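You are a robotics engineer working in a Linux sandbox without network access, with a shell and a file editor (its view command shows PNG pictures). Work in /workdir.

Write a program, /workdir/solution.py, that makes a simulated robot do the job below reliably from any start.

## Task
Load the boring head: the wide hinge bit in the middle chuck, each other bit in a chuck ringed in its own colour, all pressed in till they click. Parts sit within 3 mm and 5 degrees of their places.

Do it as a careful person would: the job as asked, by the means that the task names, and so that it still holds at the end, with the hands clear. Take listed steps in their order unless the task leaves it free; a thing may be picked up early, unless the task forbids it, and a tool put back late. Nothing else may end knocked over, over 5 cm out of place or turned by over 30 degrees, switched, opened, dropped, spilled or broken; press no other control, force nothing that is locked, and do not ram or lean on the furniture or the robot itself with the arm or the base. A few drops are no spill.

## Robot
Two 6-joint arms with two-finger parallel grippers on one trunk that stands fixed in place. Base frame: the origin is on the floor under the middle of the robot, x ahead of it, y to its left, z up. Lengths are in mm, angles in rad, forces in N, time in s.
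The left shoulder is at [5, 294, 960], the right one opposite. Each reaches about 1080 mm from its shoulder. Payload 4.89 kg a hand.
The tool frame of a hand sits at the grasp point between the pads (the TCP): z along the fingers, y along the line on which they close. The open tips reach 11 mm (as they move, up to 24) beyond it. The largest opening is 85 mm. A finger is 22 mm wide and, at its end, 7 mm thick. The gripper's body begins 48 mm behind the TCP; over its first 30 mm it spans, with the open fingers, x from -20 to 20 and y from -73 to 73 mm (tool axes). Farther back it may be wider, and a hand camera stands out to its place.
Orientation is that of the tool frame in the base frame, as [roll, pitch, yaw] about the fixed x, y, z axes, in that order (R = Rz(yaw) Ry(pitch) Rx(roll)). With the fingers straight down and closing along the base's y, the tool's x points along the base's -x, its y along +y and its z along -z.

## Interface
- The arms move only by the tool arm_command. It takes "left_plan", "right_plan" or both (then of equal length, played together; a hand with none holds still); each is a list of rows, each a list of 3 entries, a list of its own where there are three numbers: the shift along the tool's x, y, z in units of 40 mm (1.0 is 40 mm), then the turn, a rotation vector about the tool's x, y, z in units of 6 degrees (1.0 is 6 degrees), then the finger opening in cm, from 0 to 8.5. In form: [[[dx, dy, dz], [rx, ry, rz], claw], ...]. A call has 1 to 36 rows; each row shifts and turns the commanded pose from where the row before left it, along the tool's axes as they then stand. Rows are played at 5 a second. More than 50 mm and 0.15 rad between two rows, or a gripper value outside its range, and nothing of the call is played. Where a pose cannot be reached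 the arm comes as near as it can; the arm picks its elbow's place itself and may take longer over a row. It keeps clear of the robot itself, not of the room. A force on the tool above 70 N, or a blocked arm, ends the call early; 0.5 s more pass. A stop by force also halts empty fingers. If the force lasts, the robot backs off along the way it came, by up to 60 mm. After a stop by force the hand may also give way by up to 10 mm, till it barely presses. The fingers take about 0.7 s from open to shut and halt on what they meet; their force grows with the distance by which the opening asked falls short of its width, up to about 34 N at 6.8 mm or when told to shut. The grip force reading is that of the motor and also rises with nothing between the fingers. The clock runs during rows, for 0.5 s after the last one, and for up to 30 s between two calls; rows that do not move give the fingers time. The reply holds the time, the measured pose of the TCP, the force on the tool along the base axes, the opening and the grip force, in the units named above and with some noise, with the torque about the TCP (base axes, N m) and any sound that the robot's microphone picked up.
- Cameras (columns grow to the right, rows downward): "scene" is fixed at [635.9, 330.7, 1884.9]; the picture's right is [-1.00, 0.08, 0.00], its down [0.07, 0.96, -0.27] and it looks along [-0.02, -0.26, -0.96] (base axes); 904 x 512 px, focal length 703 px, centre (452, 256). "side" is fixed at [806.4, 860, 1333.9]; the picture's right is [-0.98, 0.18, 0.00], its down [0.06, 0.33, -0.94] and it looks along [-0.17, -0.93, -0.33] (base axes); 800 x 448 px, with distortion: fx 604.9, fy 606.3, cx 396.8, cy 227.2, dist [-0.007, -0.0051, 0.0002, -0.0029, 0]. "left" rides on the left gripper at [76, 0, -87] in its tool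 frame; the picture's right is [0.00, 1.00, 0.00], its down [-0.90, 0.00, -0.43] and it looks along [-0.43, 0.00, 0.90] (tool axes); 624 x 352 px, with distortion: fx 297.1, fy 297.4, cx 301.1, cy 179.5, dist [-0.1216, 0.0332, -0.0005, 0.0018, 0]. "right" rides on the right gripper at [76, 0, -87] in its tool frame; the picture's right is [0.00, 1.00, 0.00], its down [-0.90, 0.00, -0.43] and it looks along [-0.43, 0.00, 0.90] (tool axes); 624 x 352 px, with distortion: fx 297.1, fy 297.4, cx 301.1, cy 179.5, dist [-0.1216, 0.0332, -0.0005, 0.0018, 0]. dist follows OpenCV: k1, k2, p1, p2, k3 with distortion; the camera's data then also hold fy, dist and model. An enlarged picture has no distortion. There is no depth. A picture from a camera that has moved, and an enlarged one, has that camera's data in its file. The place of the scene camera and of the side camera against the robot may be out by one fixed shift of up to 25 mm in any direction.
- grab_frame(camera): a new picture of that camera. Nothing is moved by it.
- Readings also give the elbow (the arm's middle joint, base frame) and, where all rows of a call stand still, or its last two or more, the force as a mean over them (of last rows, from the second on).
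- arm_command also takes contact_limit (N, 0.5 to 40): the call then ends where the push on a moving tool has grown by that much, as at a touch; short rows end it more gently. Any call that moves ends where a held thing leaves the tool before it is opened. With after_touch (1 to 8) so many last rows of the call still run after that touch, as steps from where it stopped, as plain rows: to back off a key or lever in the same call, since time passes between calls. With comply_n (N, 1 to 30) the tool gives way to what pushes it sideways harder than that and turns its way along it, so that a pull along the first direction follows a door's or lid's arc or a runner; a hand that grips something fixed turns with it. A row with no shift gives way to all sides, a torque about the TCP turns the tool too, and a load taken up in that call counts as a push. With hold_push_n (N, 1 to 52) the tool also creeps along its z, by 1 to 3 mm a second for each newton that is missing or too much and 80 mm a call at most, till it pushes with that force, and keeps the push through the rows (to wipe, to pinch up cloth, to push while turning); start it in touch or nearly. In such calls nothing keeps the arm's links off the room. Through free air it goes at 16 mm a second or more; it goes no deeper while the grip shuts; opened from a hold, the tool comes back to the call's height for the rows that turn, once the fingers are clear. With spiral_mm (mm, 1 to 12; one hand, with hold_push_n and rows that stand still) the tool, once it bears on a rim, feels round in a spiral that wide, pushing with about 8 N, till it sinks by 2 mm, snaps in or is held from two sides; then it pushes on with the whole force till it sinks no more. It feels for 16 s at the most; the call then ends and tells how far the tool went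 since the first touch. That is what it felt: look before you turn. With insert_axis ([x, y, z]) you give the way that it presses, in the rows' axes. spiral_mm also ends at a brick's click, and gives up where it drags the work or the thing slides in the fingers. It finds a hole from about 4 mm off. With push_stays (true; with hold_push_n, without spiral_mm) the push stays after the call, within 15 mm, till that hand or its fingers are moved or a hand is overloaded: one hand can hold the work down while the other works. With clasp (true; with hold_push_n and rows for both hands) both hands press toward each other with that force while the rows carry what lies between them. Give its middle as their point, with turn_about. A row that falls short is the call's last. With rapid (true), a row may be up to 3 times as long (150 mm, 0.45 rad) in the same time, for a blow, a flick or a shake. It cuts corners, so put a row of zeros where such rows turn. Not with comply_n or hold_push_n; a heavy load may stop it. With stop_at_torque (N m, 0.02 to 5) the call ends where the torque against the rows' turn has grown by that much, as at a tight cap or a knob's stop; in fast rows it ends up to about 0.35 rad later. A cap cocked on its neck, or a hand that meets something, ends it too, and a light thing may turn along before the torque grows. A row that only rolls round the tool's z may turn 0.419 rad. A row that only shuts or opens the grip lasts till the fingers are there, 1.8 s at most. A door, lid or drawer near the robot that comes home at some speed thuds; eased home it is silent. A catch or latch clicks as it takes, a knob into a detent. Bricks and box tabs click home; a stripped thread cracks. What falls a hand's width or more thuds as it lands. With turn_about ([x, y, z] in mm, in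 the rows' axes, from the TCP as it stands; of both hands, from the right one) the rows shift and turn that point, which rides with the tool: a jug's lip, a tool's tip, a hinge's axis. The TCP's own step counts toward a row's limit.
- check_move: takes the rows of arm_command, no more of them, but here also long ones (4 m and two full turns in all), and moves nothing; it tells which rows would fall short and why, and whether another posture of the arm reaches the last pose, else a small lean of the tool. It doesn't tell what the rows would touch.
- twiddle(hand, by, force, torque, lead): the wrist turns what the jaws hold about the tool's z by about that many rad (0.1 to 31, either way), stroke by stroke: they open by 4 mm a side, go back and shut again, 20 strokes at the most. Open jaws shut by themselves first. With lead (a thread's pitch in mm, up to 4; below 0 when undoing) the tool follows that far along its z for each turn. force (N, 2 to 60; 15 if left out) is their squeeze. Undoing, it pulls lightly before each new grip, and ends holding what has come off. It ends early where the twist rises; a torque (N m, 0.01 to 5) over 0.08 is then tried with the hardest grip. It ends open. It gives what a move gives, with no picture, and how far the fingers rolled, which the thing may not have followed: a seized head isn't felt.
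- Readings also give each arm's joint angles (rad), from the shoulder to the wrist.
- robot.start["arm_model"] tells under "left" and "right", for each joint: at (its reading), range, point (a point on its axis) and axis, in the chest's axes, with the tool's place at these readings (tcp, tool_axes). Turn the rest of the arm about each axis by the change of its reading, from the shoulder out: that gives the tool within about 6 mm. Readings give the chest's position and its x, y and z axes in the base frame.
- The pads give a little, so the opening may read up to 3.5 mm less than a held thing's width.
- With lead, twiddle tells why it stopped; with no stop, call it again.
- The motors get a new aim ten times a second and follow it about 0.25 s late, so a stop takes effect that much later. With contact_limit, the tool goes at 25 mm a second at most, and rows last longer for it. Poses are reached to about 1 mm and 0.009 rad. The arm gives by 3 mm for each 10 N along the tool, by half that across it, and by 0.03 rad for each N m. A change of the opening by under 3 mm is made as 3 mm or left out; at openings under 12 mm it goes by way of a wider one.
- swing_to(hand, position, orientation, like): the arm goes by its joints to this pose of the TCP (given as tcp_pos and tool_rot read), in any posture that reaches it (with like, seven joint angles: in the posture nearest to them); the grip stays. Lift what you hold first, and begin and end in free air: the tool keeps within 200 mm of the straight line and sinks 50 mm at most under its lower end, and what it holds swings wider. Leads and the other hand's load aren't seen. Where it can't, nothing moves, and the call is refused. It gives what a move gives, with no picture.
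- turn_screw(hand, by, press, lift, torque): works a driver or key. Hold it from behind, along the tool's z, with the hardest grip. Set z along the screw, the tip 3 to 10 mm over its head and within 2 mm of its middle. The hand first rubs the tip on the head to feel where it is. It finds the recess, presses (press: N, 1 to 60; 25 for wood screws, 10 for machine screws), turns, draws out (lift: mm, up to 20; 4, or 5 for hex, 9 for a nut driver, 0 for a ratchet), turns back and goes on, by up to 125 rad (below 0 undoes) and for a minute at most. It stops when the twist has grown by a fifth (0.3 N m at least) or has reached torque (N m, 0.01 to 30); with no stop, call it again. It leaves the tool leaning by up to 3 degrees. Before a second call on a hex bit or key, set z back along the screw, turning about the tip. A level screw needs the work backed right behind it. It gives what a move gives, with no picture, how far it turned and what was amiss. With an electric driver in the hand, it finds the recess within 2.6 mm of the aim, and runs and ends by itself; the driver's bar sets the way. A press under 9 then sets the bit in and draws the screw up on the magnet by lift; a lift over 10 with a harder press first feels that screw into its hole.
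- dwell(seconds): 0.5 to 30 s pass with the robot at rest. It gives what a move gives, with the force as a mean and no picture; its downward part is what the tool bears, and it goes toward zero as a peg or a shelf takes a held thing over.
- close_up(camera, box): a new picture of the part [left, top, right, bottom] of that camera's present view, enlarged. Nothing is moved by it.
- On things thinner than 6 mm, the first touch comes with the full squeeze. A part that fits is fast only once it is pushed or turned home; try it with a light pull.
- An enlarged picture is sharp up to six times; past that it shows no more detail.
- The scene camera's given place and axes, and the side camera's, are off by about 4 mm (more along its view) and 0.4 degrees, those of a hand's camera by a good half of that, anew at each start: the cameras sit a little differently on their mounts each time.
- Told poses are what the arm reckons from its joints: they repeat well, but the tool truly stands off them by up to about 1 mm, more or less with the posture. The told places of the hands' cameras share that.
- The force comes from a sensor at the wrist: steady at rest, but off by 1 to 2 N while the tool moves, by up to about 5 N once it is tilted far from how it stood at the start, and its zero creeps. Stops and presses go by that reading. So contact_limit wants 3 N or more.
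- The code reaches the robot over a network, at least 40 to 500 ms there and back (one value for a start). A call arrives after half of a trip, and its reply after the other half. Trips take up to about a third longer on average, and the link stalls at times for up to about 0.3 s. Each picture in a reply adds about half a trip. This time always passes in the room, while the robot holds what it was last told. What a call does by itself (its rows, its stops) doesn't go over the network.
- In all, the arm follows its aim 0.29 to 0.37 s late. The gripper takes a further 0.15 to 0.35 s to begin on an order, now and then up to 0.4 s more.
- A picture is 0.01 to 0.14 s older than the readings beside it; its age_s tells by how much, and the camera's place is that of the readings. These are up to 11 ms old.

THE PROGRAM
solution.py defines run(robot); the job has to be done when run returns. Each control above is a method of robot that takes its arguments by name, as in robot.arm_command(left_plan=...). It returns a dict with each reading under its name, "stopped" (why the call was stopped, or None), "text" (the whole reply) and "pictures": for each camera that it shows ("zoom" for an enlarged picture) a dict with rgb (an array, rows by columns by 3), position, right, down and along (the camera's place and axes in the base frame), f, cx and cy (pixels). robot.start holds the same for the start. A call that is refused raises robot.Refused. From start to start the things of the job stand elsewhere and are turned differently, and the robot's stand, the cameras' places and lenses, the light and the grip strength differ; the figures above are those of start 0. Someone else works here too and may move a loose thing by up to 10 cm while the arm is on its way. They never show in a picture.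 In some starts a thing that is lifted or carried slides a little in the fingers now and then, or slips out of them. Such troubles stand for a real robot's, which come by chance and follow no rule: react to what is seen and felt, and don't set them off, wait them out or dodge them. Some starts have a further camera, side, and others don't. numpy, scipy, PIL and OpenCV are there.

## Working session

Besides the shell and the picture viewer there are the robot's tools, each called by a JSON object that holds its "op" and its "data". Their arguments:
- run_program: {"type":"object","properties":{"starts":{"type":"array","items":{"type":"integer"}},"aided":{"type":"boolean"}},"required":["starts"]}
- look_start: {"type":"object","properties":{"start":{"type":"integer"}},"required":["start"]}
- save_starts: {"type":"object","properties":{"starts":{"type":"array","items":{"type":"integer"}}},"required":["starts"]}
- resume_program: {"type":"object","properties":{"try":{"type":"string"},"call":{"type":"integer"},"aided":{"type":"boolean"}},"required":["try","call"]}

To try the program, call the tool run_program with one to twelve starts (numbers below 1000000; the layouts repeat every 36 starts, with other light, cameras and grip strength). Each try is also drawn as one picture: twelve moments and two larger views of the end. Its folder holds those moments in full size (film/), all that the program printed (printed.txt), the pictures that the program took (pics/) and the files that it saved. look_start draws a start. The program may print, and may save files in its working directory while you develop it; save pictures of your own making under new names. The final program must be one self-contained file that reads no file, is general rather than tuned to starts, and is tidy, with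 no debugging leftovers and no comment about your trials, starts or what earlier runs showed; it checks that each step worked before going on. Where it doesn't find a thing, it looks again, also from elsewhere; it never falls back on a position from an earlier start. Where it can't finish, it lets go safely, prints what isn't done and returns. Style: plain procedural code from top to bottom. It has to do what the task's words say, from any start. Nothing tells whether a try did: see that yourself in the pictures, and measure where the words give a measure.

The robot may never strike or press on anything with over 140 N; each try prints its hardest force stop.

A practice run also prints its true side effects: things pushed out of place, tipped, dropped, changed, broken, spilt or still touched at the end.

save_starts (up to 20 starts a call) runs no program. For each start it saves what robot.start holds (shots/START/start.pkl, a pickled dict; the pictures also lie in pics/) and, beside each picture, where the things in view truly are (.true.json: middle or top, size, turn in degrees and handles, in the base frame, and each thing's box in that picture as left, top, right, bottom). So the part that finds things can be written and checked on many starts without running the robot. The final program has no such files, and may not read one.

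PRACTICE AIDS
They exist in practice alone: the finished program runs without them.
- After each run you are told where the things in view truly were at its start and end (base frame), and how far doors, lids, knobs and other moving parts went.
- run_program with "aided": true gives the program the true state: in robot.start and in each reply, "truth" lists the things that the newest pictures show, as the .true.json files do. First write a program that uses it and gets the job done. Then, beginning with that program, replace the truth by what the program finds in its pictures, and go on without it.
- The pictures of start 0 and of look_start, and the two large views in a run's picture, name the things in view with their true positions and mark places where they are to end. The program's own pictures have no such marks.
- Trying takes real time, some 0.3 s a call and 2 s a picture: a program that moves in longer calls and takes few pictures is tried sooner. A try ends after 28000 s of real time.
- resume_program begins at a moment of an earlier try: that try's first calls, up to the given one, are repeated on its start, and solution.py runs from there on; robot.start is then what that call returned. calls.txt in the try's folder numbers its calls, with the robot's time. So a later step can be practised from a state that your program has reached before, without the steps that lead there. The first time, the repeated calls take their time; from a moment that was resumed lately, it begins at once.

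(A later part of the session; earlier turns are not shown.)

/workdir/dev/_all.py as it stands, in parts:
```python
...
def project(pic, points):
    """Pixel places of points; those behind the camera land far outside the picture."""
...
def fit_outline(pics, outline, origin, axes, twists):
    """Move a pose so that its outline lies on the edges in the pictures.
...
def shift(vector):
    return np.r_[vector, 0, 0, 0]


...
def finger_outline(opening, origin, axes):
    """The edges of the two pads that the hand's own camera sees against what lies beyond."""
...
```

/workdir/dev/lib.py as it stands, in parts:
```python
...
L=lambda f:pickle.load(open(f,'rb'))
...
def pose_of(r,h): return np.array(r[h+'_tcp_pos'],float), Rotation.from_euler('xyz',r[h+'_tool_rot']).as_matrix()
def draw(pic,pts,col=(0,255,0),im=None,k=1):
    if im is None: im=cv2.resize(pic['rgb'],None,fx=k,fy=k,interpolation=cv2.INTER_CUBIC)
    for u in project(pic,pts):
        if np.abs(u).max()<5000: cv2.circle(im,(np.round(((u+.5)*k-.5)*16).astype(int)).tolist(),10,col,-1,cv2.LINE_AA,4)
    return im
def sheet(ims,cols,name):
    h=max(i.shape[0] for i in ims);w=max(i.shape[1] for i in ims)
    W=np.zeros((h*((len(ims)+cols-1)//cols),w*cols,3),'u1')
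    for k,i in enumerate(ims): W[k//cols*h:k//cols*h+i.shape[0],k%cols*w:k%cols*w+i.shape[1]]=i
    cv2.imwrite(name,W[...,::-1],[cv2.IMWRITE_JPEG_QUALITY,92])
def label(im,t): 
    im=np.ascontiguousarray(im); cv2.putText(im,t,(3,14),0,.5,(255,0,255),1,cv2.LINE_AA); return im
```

View /workdir/start0/pics/000_scene.png

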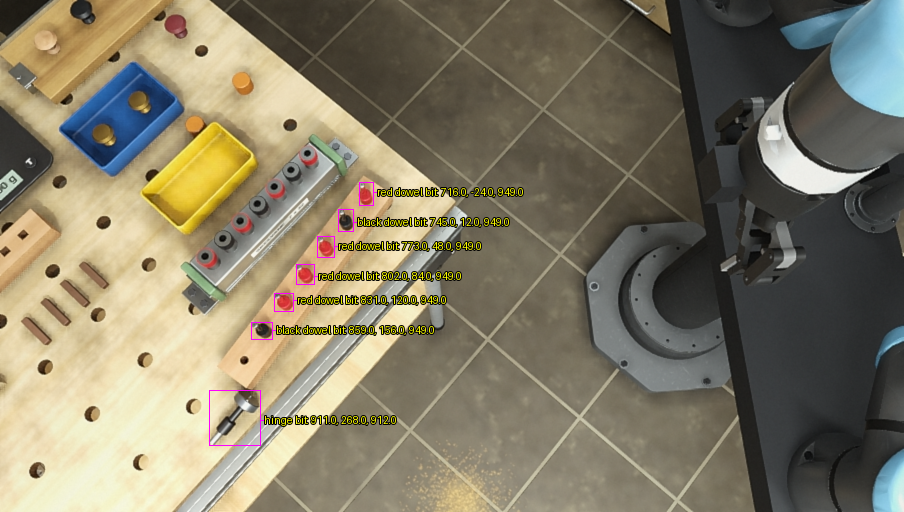

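View /workdir/dev/m.jpg

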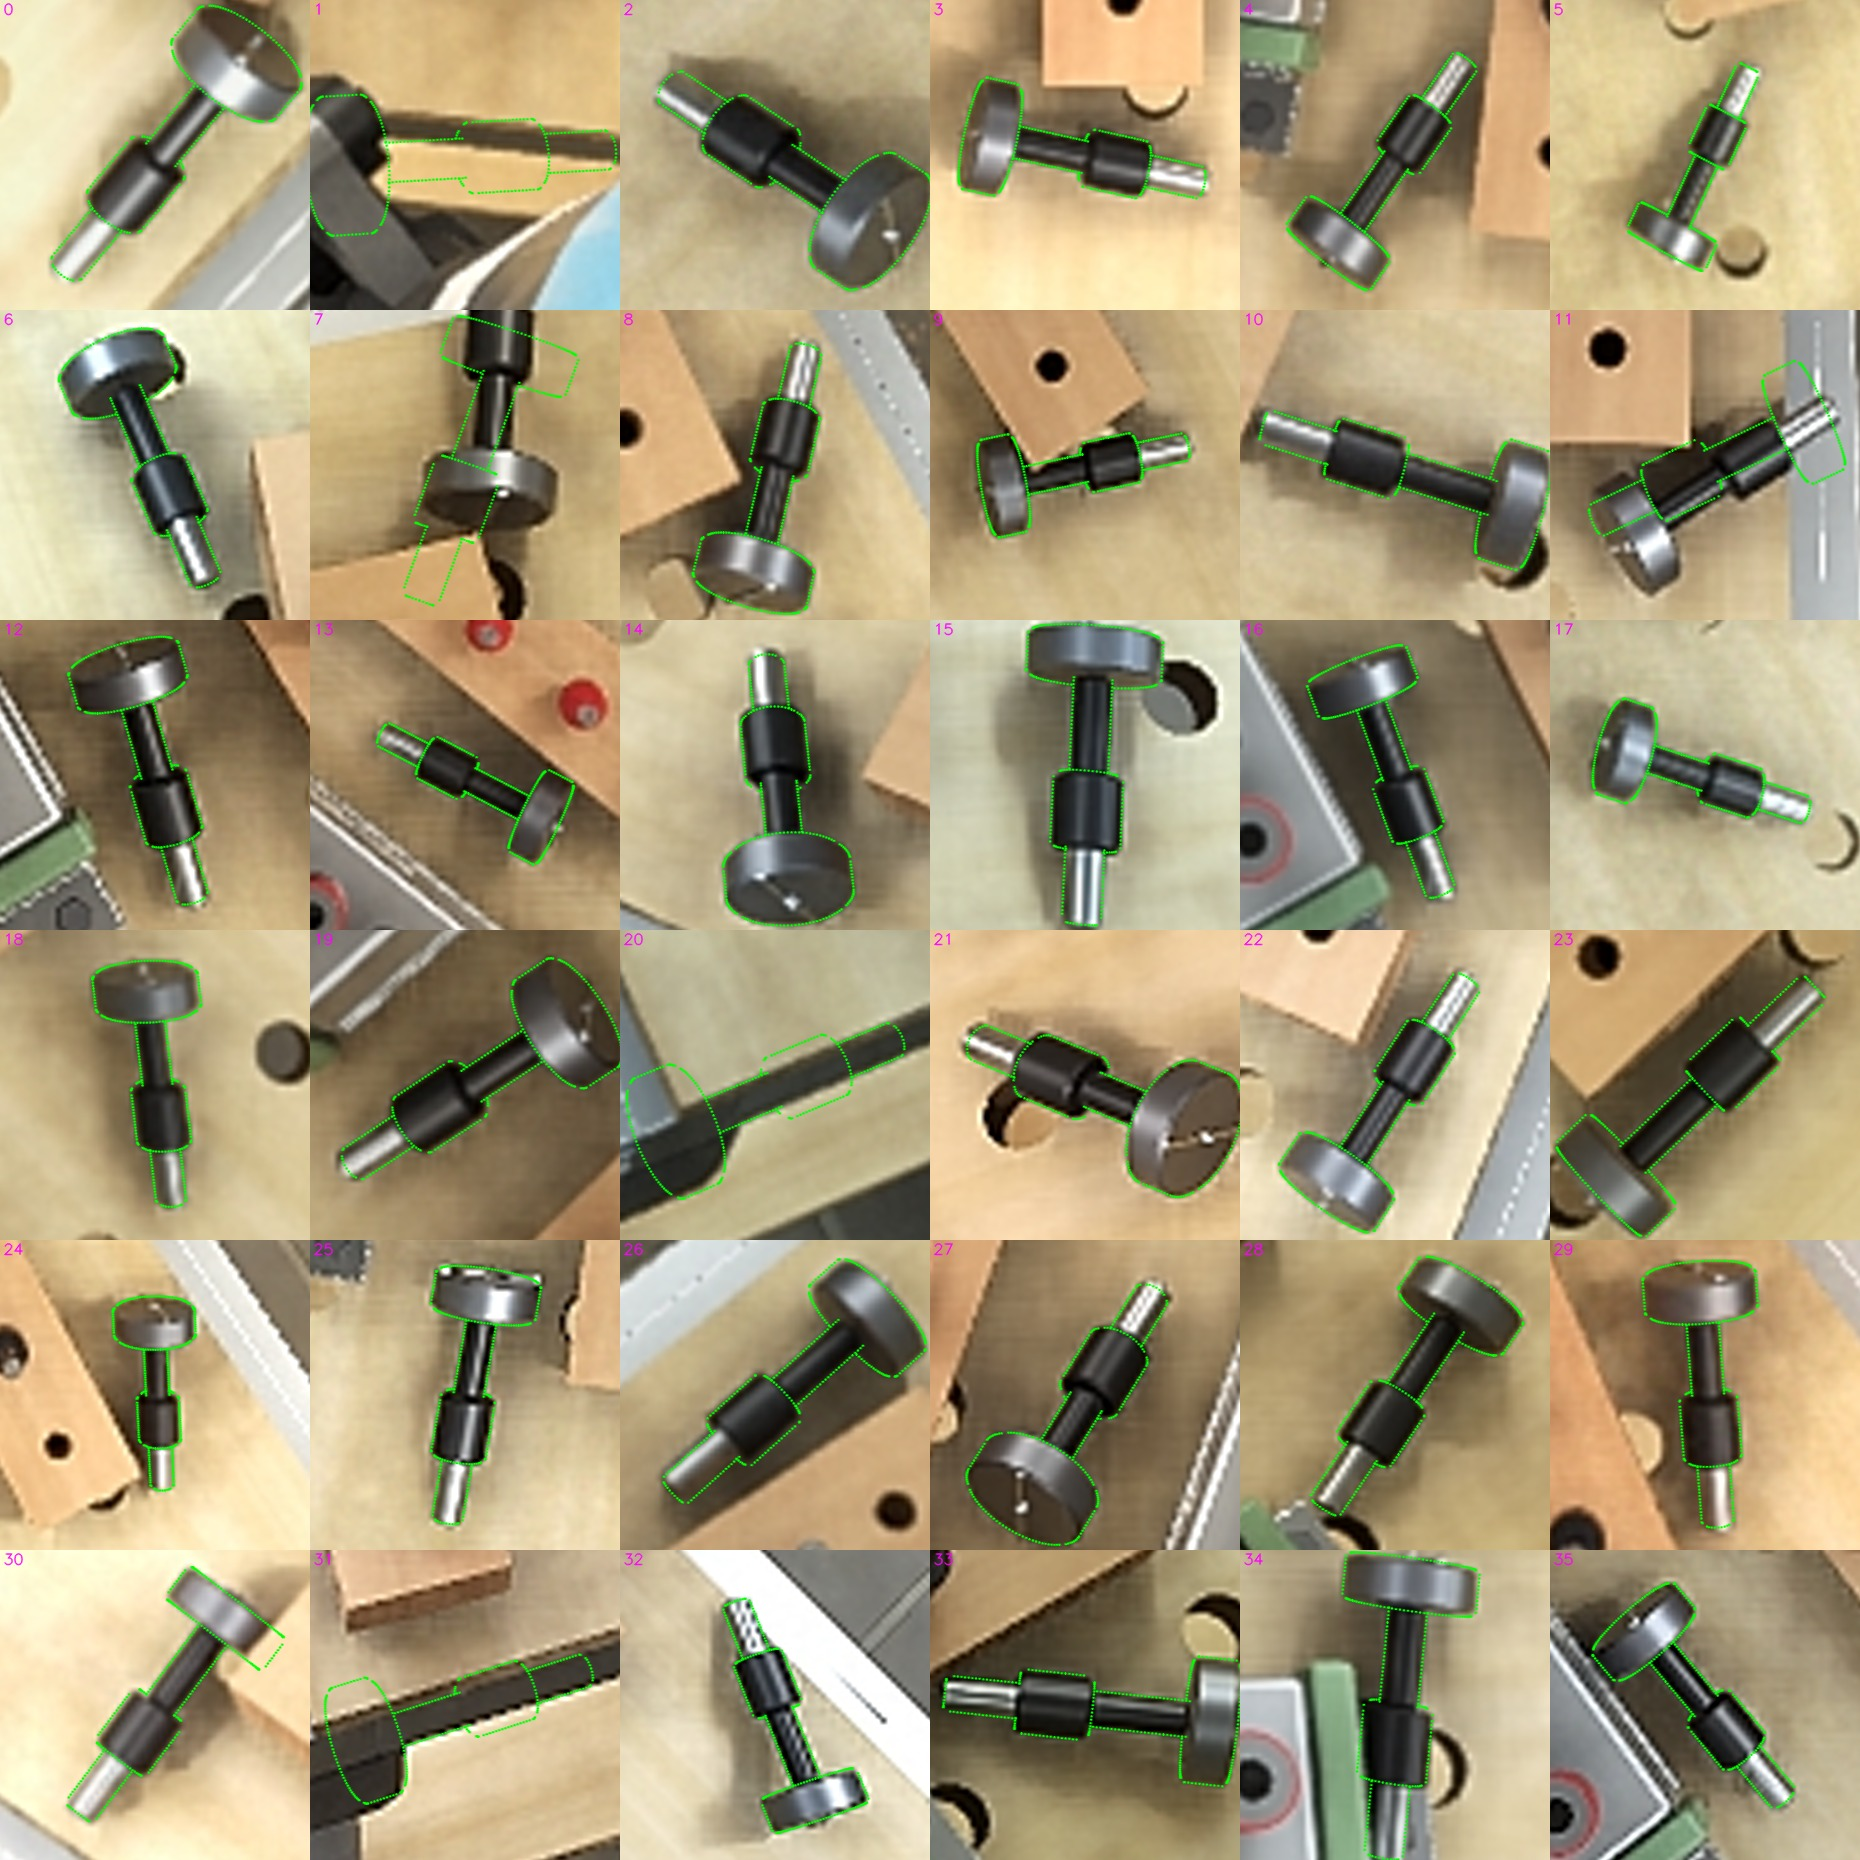

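```bash
cd /workdir; ls runs/*; python3 -c "
import pickle,pprint
s=pickle.load(open('shots/0/start.pkl','rb'))
print(s.keys()); pprint.pprint(s['arm_model']); print({k:v for k,v in s['pictures']['left'].items() if k!='rgb'}); print(s['text'])
"; cat runs/007_start0/printed.txt | head -60
```

```text
runs/002_start1:
pics

runs/004_start0:
calls.txt
film
film.png
g1.pkl
g1.png
g1s.pkl
g1s.png
g2.pkl
g2.png
g3.pkl
g3.png
g4.pkl
g4.png
l1.pkl
l1.png
l1z.pkl
l1z.png
l2.pkl
l2.png
l2z.pkl
l2z.png
l3.pkl
l3.png
l3z.pkl
l3z.png
pics
printed.txt
sc1.pkl
sc1.png
sc2.pkl
sc2.png
sd1.pkl
sd1.png
sd2.pkl
sd2.png
sd3.pkl
sd3.png
solution.py

runs/005_start0:
a0.pkl
a0.png
a1.pkl
a1.png
a1s.pkl
a1s.png
a2.pkl
a2.png
a2s.pkl
a2s.png
a3.pkl
a3.png
a4.pkl
a4.png
a4s.pkl
a4s.png
a4z.pkl
a4z.png
a5.pkl
a5.png
a5s.pkl
a5s.png
a6.pkl
a6.png
a6s.pkl
a6s.png
a7s.pkl
a7s.png
calls.txt
film
film.png
ga.pkl
ga.png
gb.pkl
gb.png
gb12.pkl
gb12.png
gb30.pkl
gb30.png
gb50.pkl
gb50.png
pics
printed.txt
solution.py

runs/006_start0:
a6.pkl
a6.png
a6s.pkl
a6s.png
calls.txt
film
film.png
pics
printed.txt
solution.py

runs/007_start0:
b0.pkl
b0.png
b0s.pkl
b0s.png
b0z.pkl
b0z.png
b1.pkl
b1.png
b1s.pkl
b1s.png
b1z.pkl
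b1z.png
b2.pkl
b2.png
b2s.pkl
b2s.png
b2z.pkl
b2z.png
b3.pkl
b3.png
b3s.pkl
b3s.png
b3z.pkl
b3z.png
calls.txt
film
film.png
pics
printed.txt
solution.py
dict_keys(['stopped', 'text', 'time_s', 'left_tcp_pos', 'left_tool_rot', 'left_force', 'left_torque', 'left_gripper_width', 'left_finger_force', 'left_joint angles', 'left_elbow', 'right_tcp_pos', 'right_tool_rot', 'right_force', 'right_torque', 'right_gripper_width', 'right_finger_force', 'right_joint angles', 'right_elbow', 'chest position', 'chest axes', 'pictures', 'arm_model'])
{'left': {'at': [0.41294, -0.18396, 0.0, 1.38387, 1.20061, 1.57132, 0.41312],
          'axis': [[0.0, 0.0, -1.0],
                   [0.4012, 0.916, 0.0],
                   [0.0, 0.0, 0.0],
                   [0.4012, 0.916, 0.0],
                   [-0.4012, -0.916, 0.0],
                   [0.916, -0.4012, 0.0007],
                   [-0.0009, -0.0002, 1.0]],
          'point': [[60.0, 420.0, 0.0],
                    [4.6, 293.6, 0.0],
                    [4.6, 293.6, 0.0],
                    [-14.0, 444.8, 417.8],
                    [320.6, 298.2, 559.9],
                    [269.7, 181.9, 559.9],
                    [361.4, 141.8, 460.0]],
          'range': [[-2.96706, 2.96706],
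                    [-1.65806, 1.95477],
                    [0.0, 0.0],
                    [0.03491, 2.86234],
                    [-1.15192, 4.76475],
                    [-2.96706, 2.96706],
                    [-3.05433, 3.05433]],
          'slides': [False, False, False, False, False, False, False],
          'tcp': [361.5, 141.8, 317.9],
          'tool_axes': [[-1.0, -0.0003, -0.0009],
                        [-0.0003, 1.0, 0.0002],
                        [0.0009, 0.0002, -1.0]]},
 'right': {'at': [0.2419, -0.12706, 0.0, 1.39068, 1.26275, 1.56853, 0.24208],
           'axis': [[0.0, 0.0, 1.0],
                    [-0.2395, 0.9709, 0.0],
                    [0.0, 0.0, 0.0],
                    [-0.2395, 0.9709, 0.0],
                    [0.2395, -0.9709, 0.0],
                    [-0.9709, -0.2395, 0.0009],
                    [-0.0014, 0.002, -1.0]],
           'point': [[60.0, -420.0, 0.0],
                     [26.9, -286.0, 0.0],
                     [26.9, -286.0, 0.0],
                     [6.0, -426.1, 421.6],
                     [368.8, -336.6, 540.1],
                     [338.4, -213.3, 540.1],
                     [435.3, -189.2, 440.0]],
           'range': [[-2.96706, 2.96706],
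                     [-1.65806, 1.95477],
                     [0.0, 0.0],
                     [0.03491, 2.86234],
                     [-1.15192, 4.76475],
                     [-2.96706, 2.96706],
                     [-3.05433, 3.05433]],
           'slides': [False, False, False, False, False, False, False],
           'tcp': [435.1, -188.9, 298.0],
           'tool_axes': [[-1.0, 0.0002, 0.0014],
                         [0.0002, 1.0, 0.002],
                         [-0.0014, 0.002, -1.0]]}}
{'position': array([ 285.1,  142.1, 1365.3]), 'right': array([-2.e-04,  1.e+00,  7.e-04]), 'down': array([ 9.028e-01, -1.000e-04,  4.301e-01]), 'along': array([ 4.301e-01,  8.000e-04, -9.028e-01]), 'f': 297.1, 'cx': 301.1, 'cy': 179.5, 'fy': 297.4, 'dist': array([-0.1216,  0.0332, -0.0005,  0.0018,  0.    ]), 'model': 'radial', 'age_s': 0.038}
time_s: 0.0
left_tcp_pos: [361.5, 141.7, 1278.1]
left_tool_rot: [-3.141, 0.002, 3.141]
left_force: [0.0, 0.0, 0.0]
left_torque: [0.0, 0.0, 0.0]
left_gripper_width: 85.2
left_finger_force: 0.2
left_joint angles: [0.414, -0.183, 0.0, 1.384, 1.201, 1.571, 0.414]
left_elbow: [-13.9, 445.0, 1378.0]
right_tcp_pos: [435.0, -188.7, 1258.1]
right_tool_rot: [3.14, -0.002, -3.142]
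right_force: [0.0, 0.0, 0.0]
right_torque: [0.0, 0.0, 0.0]
right_gripper_width: 85.2
right_finger_force: 0.1
right_joint angles: [0.243, -0.127, 0.0, 1.391, 1.262, 1.569, 0.243]
right_elbow: [6.1, -426.0, 1382.0]
chest position: [0.2, -0.1, 959.9]
chest axes: [[1.0, 0.0, 0.0], [0.0, 1.0, 0.0], [0.0, 0.0, 1.0]]
go [ 708.6  -31.4 1037.4]
    time_s: 3.3 | tcp_pos: [708.6, -31.1, 1037.7] | tool_rot: [-3.141, 0.659, -2.353] | force: [-0.1, -1.2, 0.6] | torque: [0.13, 0.02, 0.06] | gripper_width: 34.8 | finger_force: 0.0
go [708.6 -31.4 957.4]
    time_s: 5.5 | tcp_pos: [708.6, -31.3, 957.3] | tool_rot: [3.142, 0.662, -2.354] | force: [0.1, -1.0, 0.8] | torque: [0.09, 0.07, 0.07] | gripper_width: 34.8 | finger_force: 0.2
go [708.6 -31.4 957.4]
    time_s: 7.7 | tcp_pos: [708.7, -31.3, 957.3] | tool_rot: [3.142, 0.662, -2.354] | force: [0.2, -1.5, 0.7] | mean force: [0.16, -1.4, 0.75] | torque: [0.19, 0.07, 0.13] | gripper_width: 18.0 | finger_force: 33.9
go [708.6 -31.4 987.4]
    time_s: 9.1 | tcp_pos: [708.8, -31.2, 987.9] | tool_rot: [3.142, 0.662, -2.354] | force: [0.3, -1.1, -0.2] | torque: [0.13, 0.06, 0.08] | gripper_width: 18.0 | finger_force: 33.0
go [ 708.6  -31.4 1052.4]
    time_s: 10.4 | tcp_pos: [708.7, -31.1, 1052.3] | tool_rot: [-3.142, 0.659, -2.354] | force: [0.2, -1.6, -0.2] | torque: [0.2, 0.04, 0.08] | gripper_width: 18.0 | finger_force: 34.3
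go [ 918.1   55.1 1052.4]
    time_s: 12.8 | tcp_pos: [917.5, 55.2, 1053.6] | tool_rot: [-3.141, 0.661, -2.355] | force: [-0.3, -1.0, 0.9] | torque: [0.06, 0.06, 0.06] | gripper_width: 18.0 | finger_force: 34.0
go [ 918.1   55.1 1037.4]
    time_s: 14.0 | tcp_pos: [918.3, 55.3, 1037.6] | tool_rot: [-3.141, 0.661, -2.355] | force: [0.7, -1.0, -0.1] | torque: [0.12, 0.1, 0.11] | gripper_width: 18.0 | finger_force: 34.2
      truth [('red d', [926.0, 63.0, 1030.0], 0)]
    time_s: 22.9 | tcp_pos: [915.4, 53.6, 1013.0] | tool_rot: [-3.129, 0.691, -2.355] | force: [-2.3, -2.1, 2.4] | mean force: [0.42, -1.63, 8.12] | torque: [0.12, 0.13, 0.09] | gripper_width: 17.7 | finger_force: 33.6 | the right tool went since the first touch: [-2.6, -1.6, -21.0] | heard: snap | stopped in row 5 (right hand): it sank and bears again, or is held from two sides; the commanded pose is now the measured one
      truth [('red d', [923.0, 61.0, 1007.0], 0)]
    time_s: 24.6 | tcp_pos: [915.5, 53.6, 1013.0] | tool_rot: [-3.131, 0.691, -2.355] | force: [-2.6, -1.2, 0.9] | mean force: [-2.63, -1.23, 1.18] | torque: [0.14, 0.14, 0.1] | gripper_width: 17.7 | finger_force: 33.8
    time_s: 26.6 | tcp_pos: [915.5, 53.6, 1013.0] | tool_rot: [-3.131, 0.691, -2.355] | force: [0.1, -1.4, 1.0] | mean force: [-0.39, -1.33, 0.98] | torque: [0.11, 0.08, 0.09] | gripper_width: 35.1 | finger_force: 0.0
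      truth [('red d', [923.0, 61.0, 1007.0], 0)]
go [ 915.5   53.6 1073. ]
    time_s: 28.1 | tcp_pos: [915.4, 53.8, 1071.8] | tool_rot: [-3.136, 0.664, -2.351] | force: [0.4, -1.1, 0.1] | torque: [0.14, 0.04, 0.08] | gripper_width: 35.1 | finger_force: 0.1
go [ 737.6    4.6 1037.4]
    time_s: 30.3 | tcp_pos: [737.7, 4.7, 1036.5] | tool_rot: [-3.135, 0.668, -2.349] | force: [1.5, -0.9, -0.2] | torque: [0.15, 0.16, 0.15] | gripper_width: 35.1 | finger_force: 0.0
go [737.6   4.6 957.4]
    time_s: 32.4 | tcp_pos: [737.7, 4.4, 956.1] | tool_rot: [-3.135, 0.665, -2.349] | force: [0.4, -1.0, 0.8] | torque: [0.1, 0.09, 0.09] | gripper_width: 35.1 | finger_force: 0.1
go [737.6   4.6 957.4]
    time_s: 34.8 | tcp_pos: [737.7, 4.4, 956.3] | tool_rot: [-3.135, 0.665, -2.349] | force: [0.7, -0.8, 1.5] | mean force: [0.45, -0.96, 1.09] | torque: [0.08, 0.11, 0.1] | gripper_width: 18.0 | finger_force: 34.0
go [737.6   4.6 987.4]
    time_s: 36.2 | tcp_pos: [737.8, 4.4, 986.9] | tool_rot: [-3.135, 0.665, -2.349] | force: [0.3, -1.3, 0.0] | torque: [0.14, 0.06, 0.09] | gripper_width: 18.0 | finger_force: 34.0
go [ 737.6    4.6 1052.4]
    time_s: 37.6 | tcp_pos: [737.5, 4.7, 1051.8] | tool_rot: [-3.135, 0.665, -2.349] | force: [0.8, -1.4, 0.0] | torque: [0.16, 0.12, 0.12] | gripper_width: 18.0 | finger_force: 34.0
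go [ 891.6   32.9 1052.4]
    time_s: 39.5 | tcp_pos: [890.8, 32.9, 1052.1] | tool_rot: [-3.135, 0.667, -2.349] | force: [0.5, -1.5, 0.5] | torque: [0.13, 0.14, 0.12] | gripper_width: 18.0 | finger_force: 33.5
go [ 891.6   32.9 1037.4]
    time_s: 40.7 | tcp_pos: [891.5, 32.8, 1037.0] | tool_rot: [-3.135, 0.665, -2.349] | force: [0.5, -1.7, 0.3] | torque: [0.17, 0.12, 0.14] | gripper_width: 18.0 | finger_force: 33.9
      truth [('black', [899.0, 40.0, 1030.0], 0), ('red d', [923.0, 61.0, 1007.0], 0)]
    time_s: 48.4 | tcp_pos: [893.1, 30.7, 1012.1] | tool_rot: [3.136, 0.703, -2.358] | force: [-2.2, -0.7, 1.9] | mean force: [0.09, -0.99, 8.12] | torque: [0.15, 0.19, 0.11] | gripper_width: 17.7 | finger_force: 34.3 | the right tool went since the first touch: [1.9, -2.3, -21.1] | heard: snap | stopped in row 5 (right hand): it sank and bears again, or is held from two sides; the commanded pose is now the measured one
      truth [('black', [901.0, 38.0, 1007.0], 0), ('red d', [923.0, 61.0, 1007.0], 0)]
    time_s: 50.2 | tcp_pos: [893.1, 30.7, 1012.1] | tool_rot: [3.138, 0.702, -2.358] | force: [-2.6, -0.8, 1.5] | mean force: [-2.5, -0.88, 1.63] | torque: [0.16, 0.15, 0.11] | gripper_width: 17.7 | finger_force: 34.5
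    time_s: 52.2 | tcp_pos: [893.3, 30.4, 1011.9] | tool_rot: [3.138, 0.702, -2.358] | force: [0.3, -1.3, 1.0] | mean force: [-0.1, -1.26, 1.12] | torque: [0.12, 0.11, 0.11] | gripper_width: 35.1 | finger_force: 0.0
      truth [('black', [901.0, 38.0, 1007.0], 0), ('red d', [923.0, 61.0, 1007.0], 0)]
go [ 893.3   30.4 1071.9]
    time_s: 53.8 | tcp_pos: [893.2, 30.7, 1071.3] | tool_rot: [-3.14, 0.661, -2.355] | force: [0.0, -1.2, 0.4] | torque: [0.14, 0.02, 0.05] | gripper_width: 35.1 | finger_force: 0.1
go [ 766.5   41.5 1057.8]
    time_s: 55.6 | tcp_pos: [766.5, 41.8, 1058.1] | tool_rot: [-3.14, 0.663, -2.354] | force: [0.3, -1.3, 0.5] | torque: [0.16, 0.06, 0.09] | gripper_width: 35.1 | finger_force: 0.0
go [766.5  41.5 977.8]
    time_s: 57.8 | tcp_pos: [766.6, 41.8, 977.5] | tool_rot: [-3.14, 0.662, -2.354] | force: [0.0, -1.4, 0.6] | torque: [0.17, 0.03, 0.12] | gripper_width: 35.1 | finger_force: 0.0
go [766.5  41.5 977.8]
    time_s: 60.2 | tcp_pos: [766.6, 41.9, 977.6] | tool_rot: [-3.141, 0.662, -2.354] | force: [0.1, -0.9, 1.3] | mean force: [0.08, -1.12, 1.01] | torque: [0.11, 0.09, 0.11] | gripper_width: 8.1 | finger_force: 33.6
go [ 766.5   41.5 1007.8]
    time_s: 61.6 | tcp_pos: [766.9, 41.7, 1007.9] | tool_rot: [-3.141, 0.66, -2.354] | force: [0.9, -1.2, -0.4] | torque: [0.16, 0.12, 0.1] | gripper_width: 8.1 | finger_force: 33.1
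go [ 766.5   41.5 1072.8]
    time_s: 62.9 | tcp_pos: [766.3, 42.0, 1073.2] | tool_rot: [-3.14, 0.661, -2.354] | force: [0.0, -1.3, 0.2] | torque: [0.14, 0.05, 0.06] | gripper_width: 8.1 | finger_force: 33.6
go [ 873.8   10.8 1072.8]
    time_s: 64.5 | tcp_pos: [873.9, 10.8, 1073.3] | tool_rot: [-3.141, 0.661, -2.354] | force: [0.0, -1.0, -0.1] | torque: [0.12, 0.03, 0.06] | gripper_width: 8.1 | finger_force: 33.3
go [ 873.8   10.8 1057.8]
    time_s: 65.7 | tcp_pos: [873.8, 10.9, 1058.0] | tool_rot: [-3.141, 0.661, -2.354] | force: [0.0, -1.0, 0.3] | torque: [0.09, 0.06, 0.06] | gripper_width: 8.1 | finger_force: 33.4
      truth [('black', [901.0, 38.0, 1007.0], 0), ('red d', [923.0, 61.0, 1007.0], 0), ('red d', [881.0, 17.0, 1030.0], 0)]
    time_s: 73.5 | tcp_pos: [870.6, 9.7, 1034.2] | tool_rot: [-3.124, 0.676, -2.346] | force: [-2.2, -2.4, 1.7] | mean force: [0.28, -1.48, 7.67] | torque: [0.19, 0.2, 0.13] | gripper_width: 8.1 | finger_force: 33.5 | the right tool went since the first touch: [-2.9, -1.2, -20.2] | heard: snap | stopped in row 5 (right hand): it sank and bears again, or is held from two sides; the commanded pose is now the measured one
```

```bash
cd /workdir; cat > dev/t6.py <<'E'
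exec(open('/workdir/dev/lib.py').read())
P=[]
for s in range(36):
    st=L(f'shots/{s}/start.pkl'); P.append(np.r_[st['left_tcp_pos'],st['right_tcp_pos'],st['left_tool_rot'],st['right_tool_rot']])
P=np.array(P); print(P.min(0),P.max(0)); print(np.abs(P).min(0))
ims=[]
for f,h in [('runs/004_start0/l1.pkl','left'),('runs/004_start0/l2.pkl','left'),('runs/005_start0/a0.pkl','right'),('runs/005_start0/a1.pkl','right'),('runs/007_start0/b2.pkl','right'),('runs/007_start0/b2z.pkl','right')]:
    p=L(f); print(f,p['position'],list(p['reading'].keys())[:6])
    ims.append(p['rgb'])
sheet(ims,2,'dev/m.jpg')
E
python3 dev/t6.py; cat runs/004_start0/solution.py | sed -n '/^def run/,$p'; grep -n "move" runs/004_start0/printed.txt | cut -c1-200
```

```text
[ 361.5    98.5  1176.8   355.1  -288.8  1174.8    -3.14   -0.     -3.14   -3.14   -0.     -3.14] [ 578.3   379.4  1278.1   589.3   -53.   1280.9     3.14    0.      3.14    3.14    0.      3.14]
[ 361.5    98.5  1176.8   355.1    53.   1174.8     3.14    0.      3.14    3.14    0.      3.13]
runs/004_start0/l1.pkl [ 716.1  144.  1191.9] ['stopped', 'text', 'taken', 'truth']
runs/004_start0/l2.pkl [ 699.2  170.9 1087.8] ['stopped', 'text', 'taken', 'truth']
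runs/005_start0/a0.pkl [ 632.7 -107.6 1086.2] ['stopped', 'text', 'taken', 'truth']
runs/005_start0/a1.pkl [ 633.5 -107.3  997.3] ['stopped', 'text', 'taken', 'truth']
runs/007_start0/b2.pkl [ 793.9  -70.  1081.6] ['stopped', 'text', 'taken', 'truth']
runs/007_start0/b2z.pkl [ 793.9  -70.  1081.6] ['stopped', 'text', '2.41 times; it has an f, cx and cy of its own', 'truth']
def run(robot):
    import os; print(os.getcwd(), os.listdir('.'), [x for x in dir(robot) if not x.startswith('_')])
    init(robot)
    print(robot.start.get('truth'))
    s=robot.start['pictures']['scene']
    zoom('scene','sc1',s,[868,-3,980],400)
    zoom('scene','sc2',s,[911,268,912],150)
    s=robot.start['pictures']['side']
    zoom('side','sd1',s,[868,-3,980],200)
    zoom('side','sd2',s,[911,268,912],133)
    zoom('side','sd3',s,[845,140,950],133)
    r=move('left',[780,80,1120],toolR(-45,10)); say(r)
    f=snap('left','l1')
    zoom('left','l1z',f,[868,-3,980],200)
    r=move('left',[780,90,1070],toolR(-45,40)); say(r)
    f=snap('left','l2')
    zoom('left','l2z',f,[868,-3,980],200)
    r=move('left',[880,260,1030],toolR(-45,15)); say(r)
    f=snap('left','l3')
    zoom('left','l3z',f,[911,268,912],150)
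    r=move('left',[650,200,1200],toolR(0,0)); say(r)
    r=move('right',[650,-130,1200],toolR(90,55)); say(r)
    snap('right','g1'); snap('side','g1s')
    move('left',[650,200,1200],toolR(0,0),claw=20,still=4)
    snap('right','g2')
    move('left',[650,200,1200],toolR(-90,0),claw=20)
    snap('right','g3')
    move('left',[650,200,1200],toolR(-90,0),claw=85,still=4)
    snap('right','g4')
3:move left [ 780   80 1120] err [-0.4  0.9 -0.7] [0.002 0.007 0.004] F [-0.4, 0.5, -0.2] w 85.2 0.0 None t 5.5 []
5:move left [ 780   90 1070] err [ 0.6 -0.5 -0.2] [ 0.001 -0.003 -0.001] F [-0.4, 1.5, 0.5] w 85.2 0.0 None t 7.8 []
7:move left [ 880  260 1030] err [ 0.3 -0.2 -0.1] [-0.    -0.001 -0.   ] F [-0.1, 0.0, 0.1] w 85.2 0.0 None t 10.6 []
9:move left [ 650  200 1200] err [ 0.1  0.9 -0.6] [ 0.002 -0.003 -0.001] F [0.2, 0.1, -0.2] w 85.2 0.0 None t 14.0 []
11:move right [ 650 -130 1200] err [-0.7 -0.4  0.5] [ 0.002 -0.003 -0.006] F [1.0, -2.1, 0.9] w 85.2 0.0 None t 17.8 []
13:move left [ 650  200 1200] err [-0.1 -0.2 -0.2] [ 0.001 -0.    -0.002] F [0.3, 0.1, -0.2] w 20.1 0.1 None t 20.2 []
14:move left [ 650  200 1200] err [ 0.1 -0.3 -0.2] [-0.     0.002  0.003] F [0.0, -0.3, -0.2] w 20.1 0.0 None t 24.0 []
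15:move left [ 650  200 1200] err [-0.1  0.8 -0.1] [ 0.     0.003 -0.002] F [0.0, -0.2, 0.1] w 84.9 0.0 None t 26.1 []
```

View /workdir/dev/m.jpg

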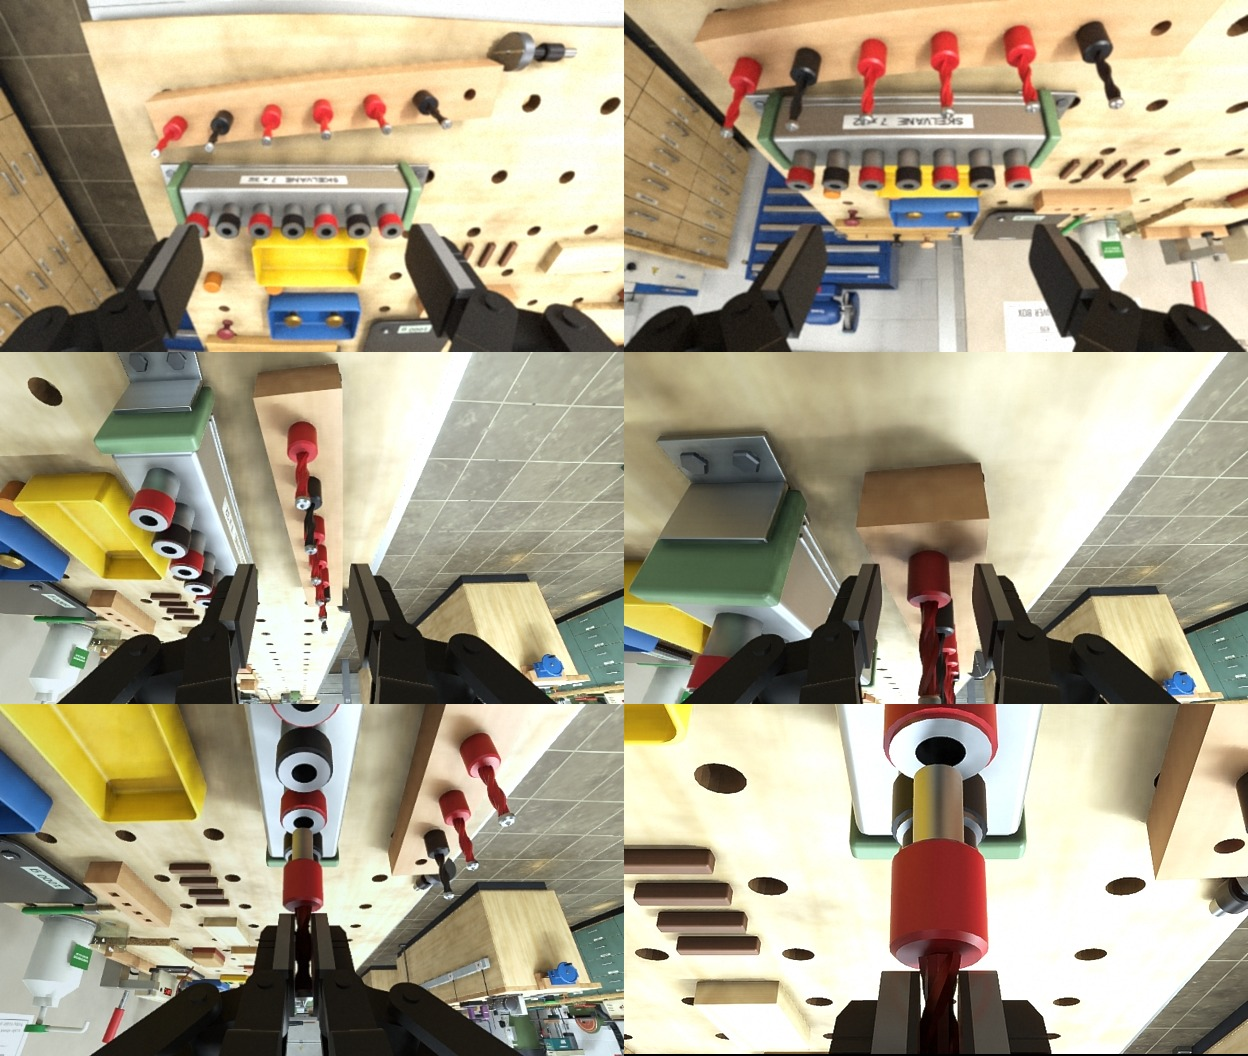

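```bash
cd /workdir; cat > dev/t6.py <<'E'
exec(open('/workdir/dev/lib.py').read())
st=L('shots/0/start.pkl')
def tool(p,h):
    m=st['pictures'][h]; p0,R0=pose_of(st,h)
    A=R0.T@np.column_stack([m[k] for k in('right','down','along')]); t=R0.T@(m['position']-p0)
    R=np.column_stack([p[k] for k in('right','down','along')])@A.T
    return p['position']-R@t,R
ims=[]
for f,h,w in [('004_start0/l1','left',85.2),('004_start0/l2','left',85.2),('004_start0/l3','left',85.2),('004_start0/g1','right',85.2),('005_start0/a0','right',40),('005_start0/a1','right',40),('007_start0/b0','right',18),('007_start0/b0z','right',18),('007_start0/b2','right',8.1),('007_start0/b2z','right',8.1)]:
    p=L('runs/'+f+'.pkl'); o,R=tool(p,h)
    o2,_,sh=fit_outline([p],lambda a,b,e:finger_outline(w,a,b),o,R,[shift(3*v) for v in R.T])
    print(f,R.T@(o-o2),sh)
    k=3 if 'z' not in f else 1.5
    im=draw(p,finger_outline(w,o2,R)[0],k=k); u=(project(p,o2+R[:,2]*15)*k).astype(int)
    im=np.pad(im,((300,300),(500,500),(0,0))); ims.append(label(im[u[1]+150:u[1]+450,u[0]+50:u[0]+950],f))
sheet(ims,2,'dev/m.jpg')
E
python3 dev/t6.py; grep -n "w " runs/005_start0/printed.txt | cut -c1-200 | head
```

```text
004_start0/l1 [-2.16 -1.73  0.84] 0.8993413158386728
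004_start0/l2 [-2.05 -1.77  0.9 ] 0.8502018270513204
004_start0/l3 [-2.13 -1.74  0.94] 0.8519842342259045
004_start0/g1 [-0.98 -0.08  3.08] 0.805636933139375
005_start0/a0 [-1.15 -0.04  3.11] 0.7972478612049795
005_start0/a1 [-1.31 -0.02  3.66] 0.9561730688276356
007_start0/b0 [ 3.96 -0.12  1.56] 0.8160036120570523
007_start0/b0z [ 5.16 -0.    1.74] 0.7620136850098378
007_start0/b2 [ 2.14  0.2  -1.11] 0.5920324828052651
007_start0/b2z [0.3  1.43 1.05] 0.6197398577664093
1:move left [ 700.  330. 1150.] err [ 0.2  0.4 -0.8] [-0.001  0.    -0.001] F [-0.3, -0.3, -0.1] w 85.2 0.1 None t 3.5 []
2:move left [ 700.  330. 1150.] err [0.4 1.6 0.3] [ 0.     0.002 -0.002] F [-0.2, -0.4, 0.0] w 85.2 0.0 None t 7.4 []
3:move left [ 700.  330. 1150.] err [ 0.1 -0.7  0.6] [-0.     0.002  0.   ] F [-0.1, 0.2, -0.2] w 50.4 0.0 None t 9.5 []
4:move left [ 700.  330. 1150.] err [ 0.2  0.3 -0.7] [-0.     0.002  0.   ] F [-0.1, -0.6, 0.2] w 30.3 0.0 None t 11.6 []
5:move left [ 700.  330. 1150.] err [-0.9  0.4  0.1] [-0.     0.002  0.   ] F [-0.1, -0.3, 0.2] w 12.3 0.1 None t 13.6 []
6:move left [ 500  330 1200] err [ 0.4 -1.1 -1.3] [ 0.001 -0.01   0.007] F [0.1, -0.1, -0.2] w 84.9 0.2 None t 17.5 []
7:move right [ 710.3  -29.7 1047.9] err [-0.6  0.2  0.4] [ 0.003 -0.001 -0.001] F [0.2, -0.9, 0.6] w 39.9 0.0 None t 20.9 []
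8:move right [710.3 -29.7 957.9] err [0.1 0.2 0.3] [-0.005  0.    -0.002] F [0.3, -1.2, 0.5] w 39.9 0.0 None t 23.8 []
10:move right [710.3 -29.7 957.9] err [ 0.4 -0.2 -0.8] [ 0.003  0.001 -0.   ] F [0.5, -1.1, 0.5] w 18.0 33.8 None t 26.5 []
12:move right [710.3 -29.7 987.9] err [0.5 0.1 0.3] [ 0.003  0.001 -0.   ] F [0.2, -1.2, 0.1] w 18.0 33.8 None t 28.7 []
```

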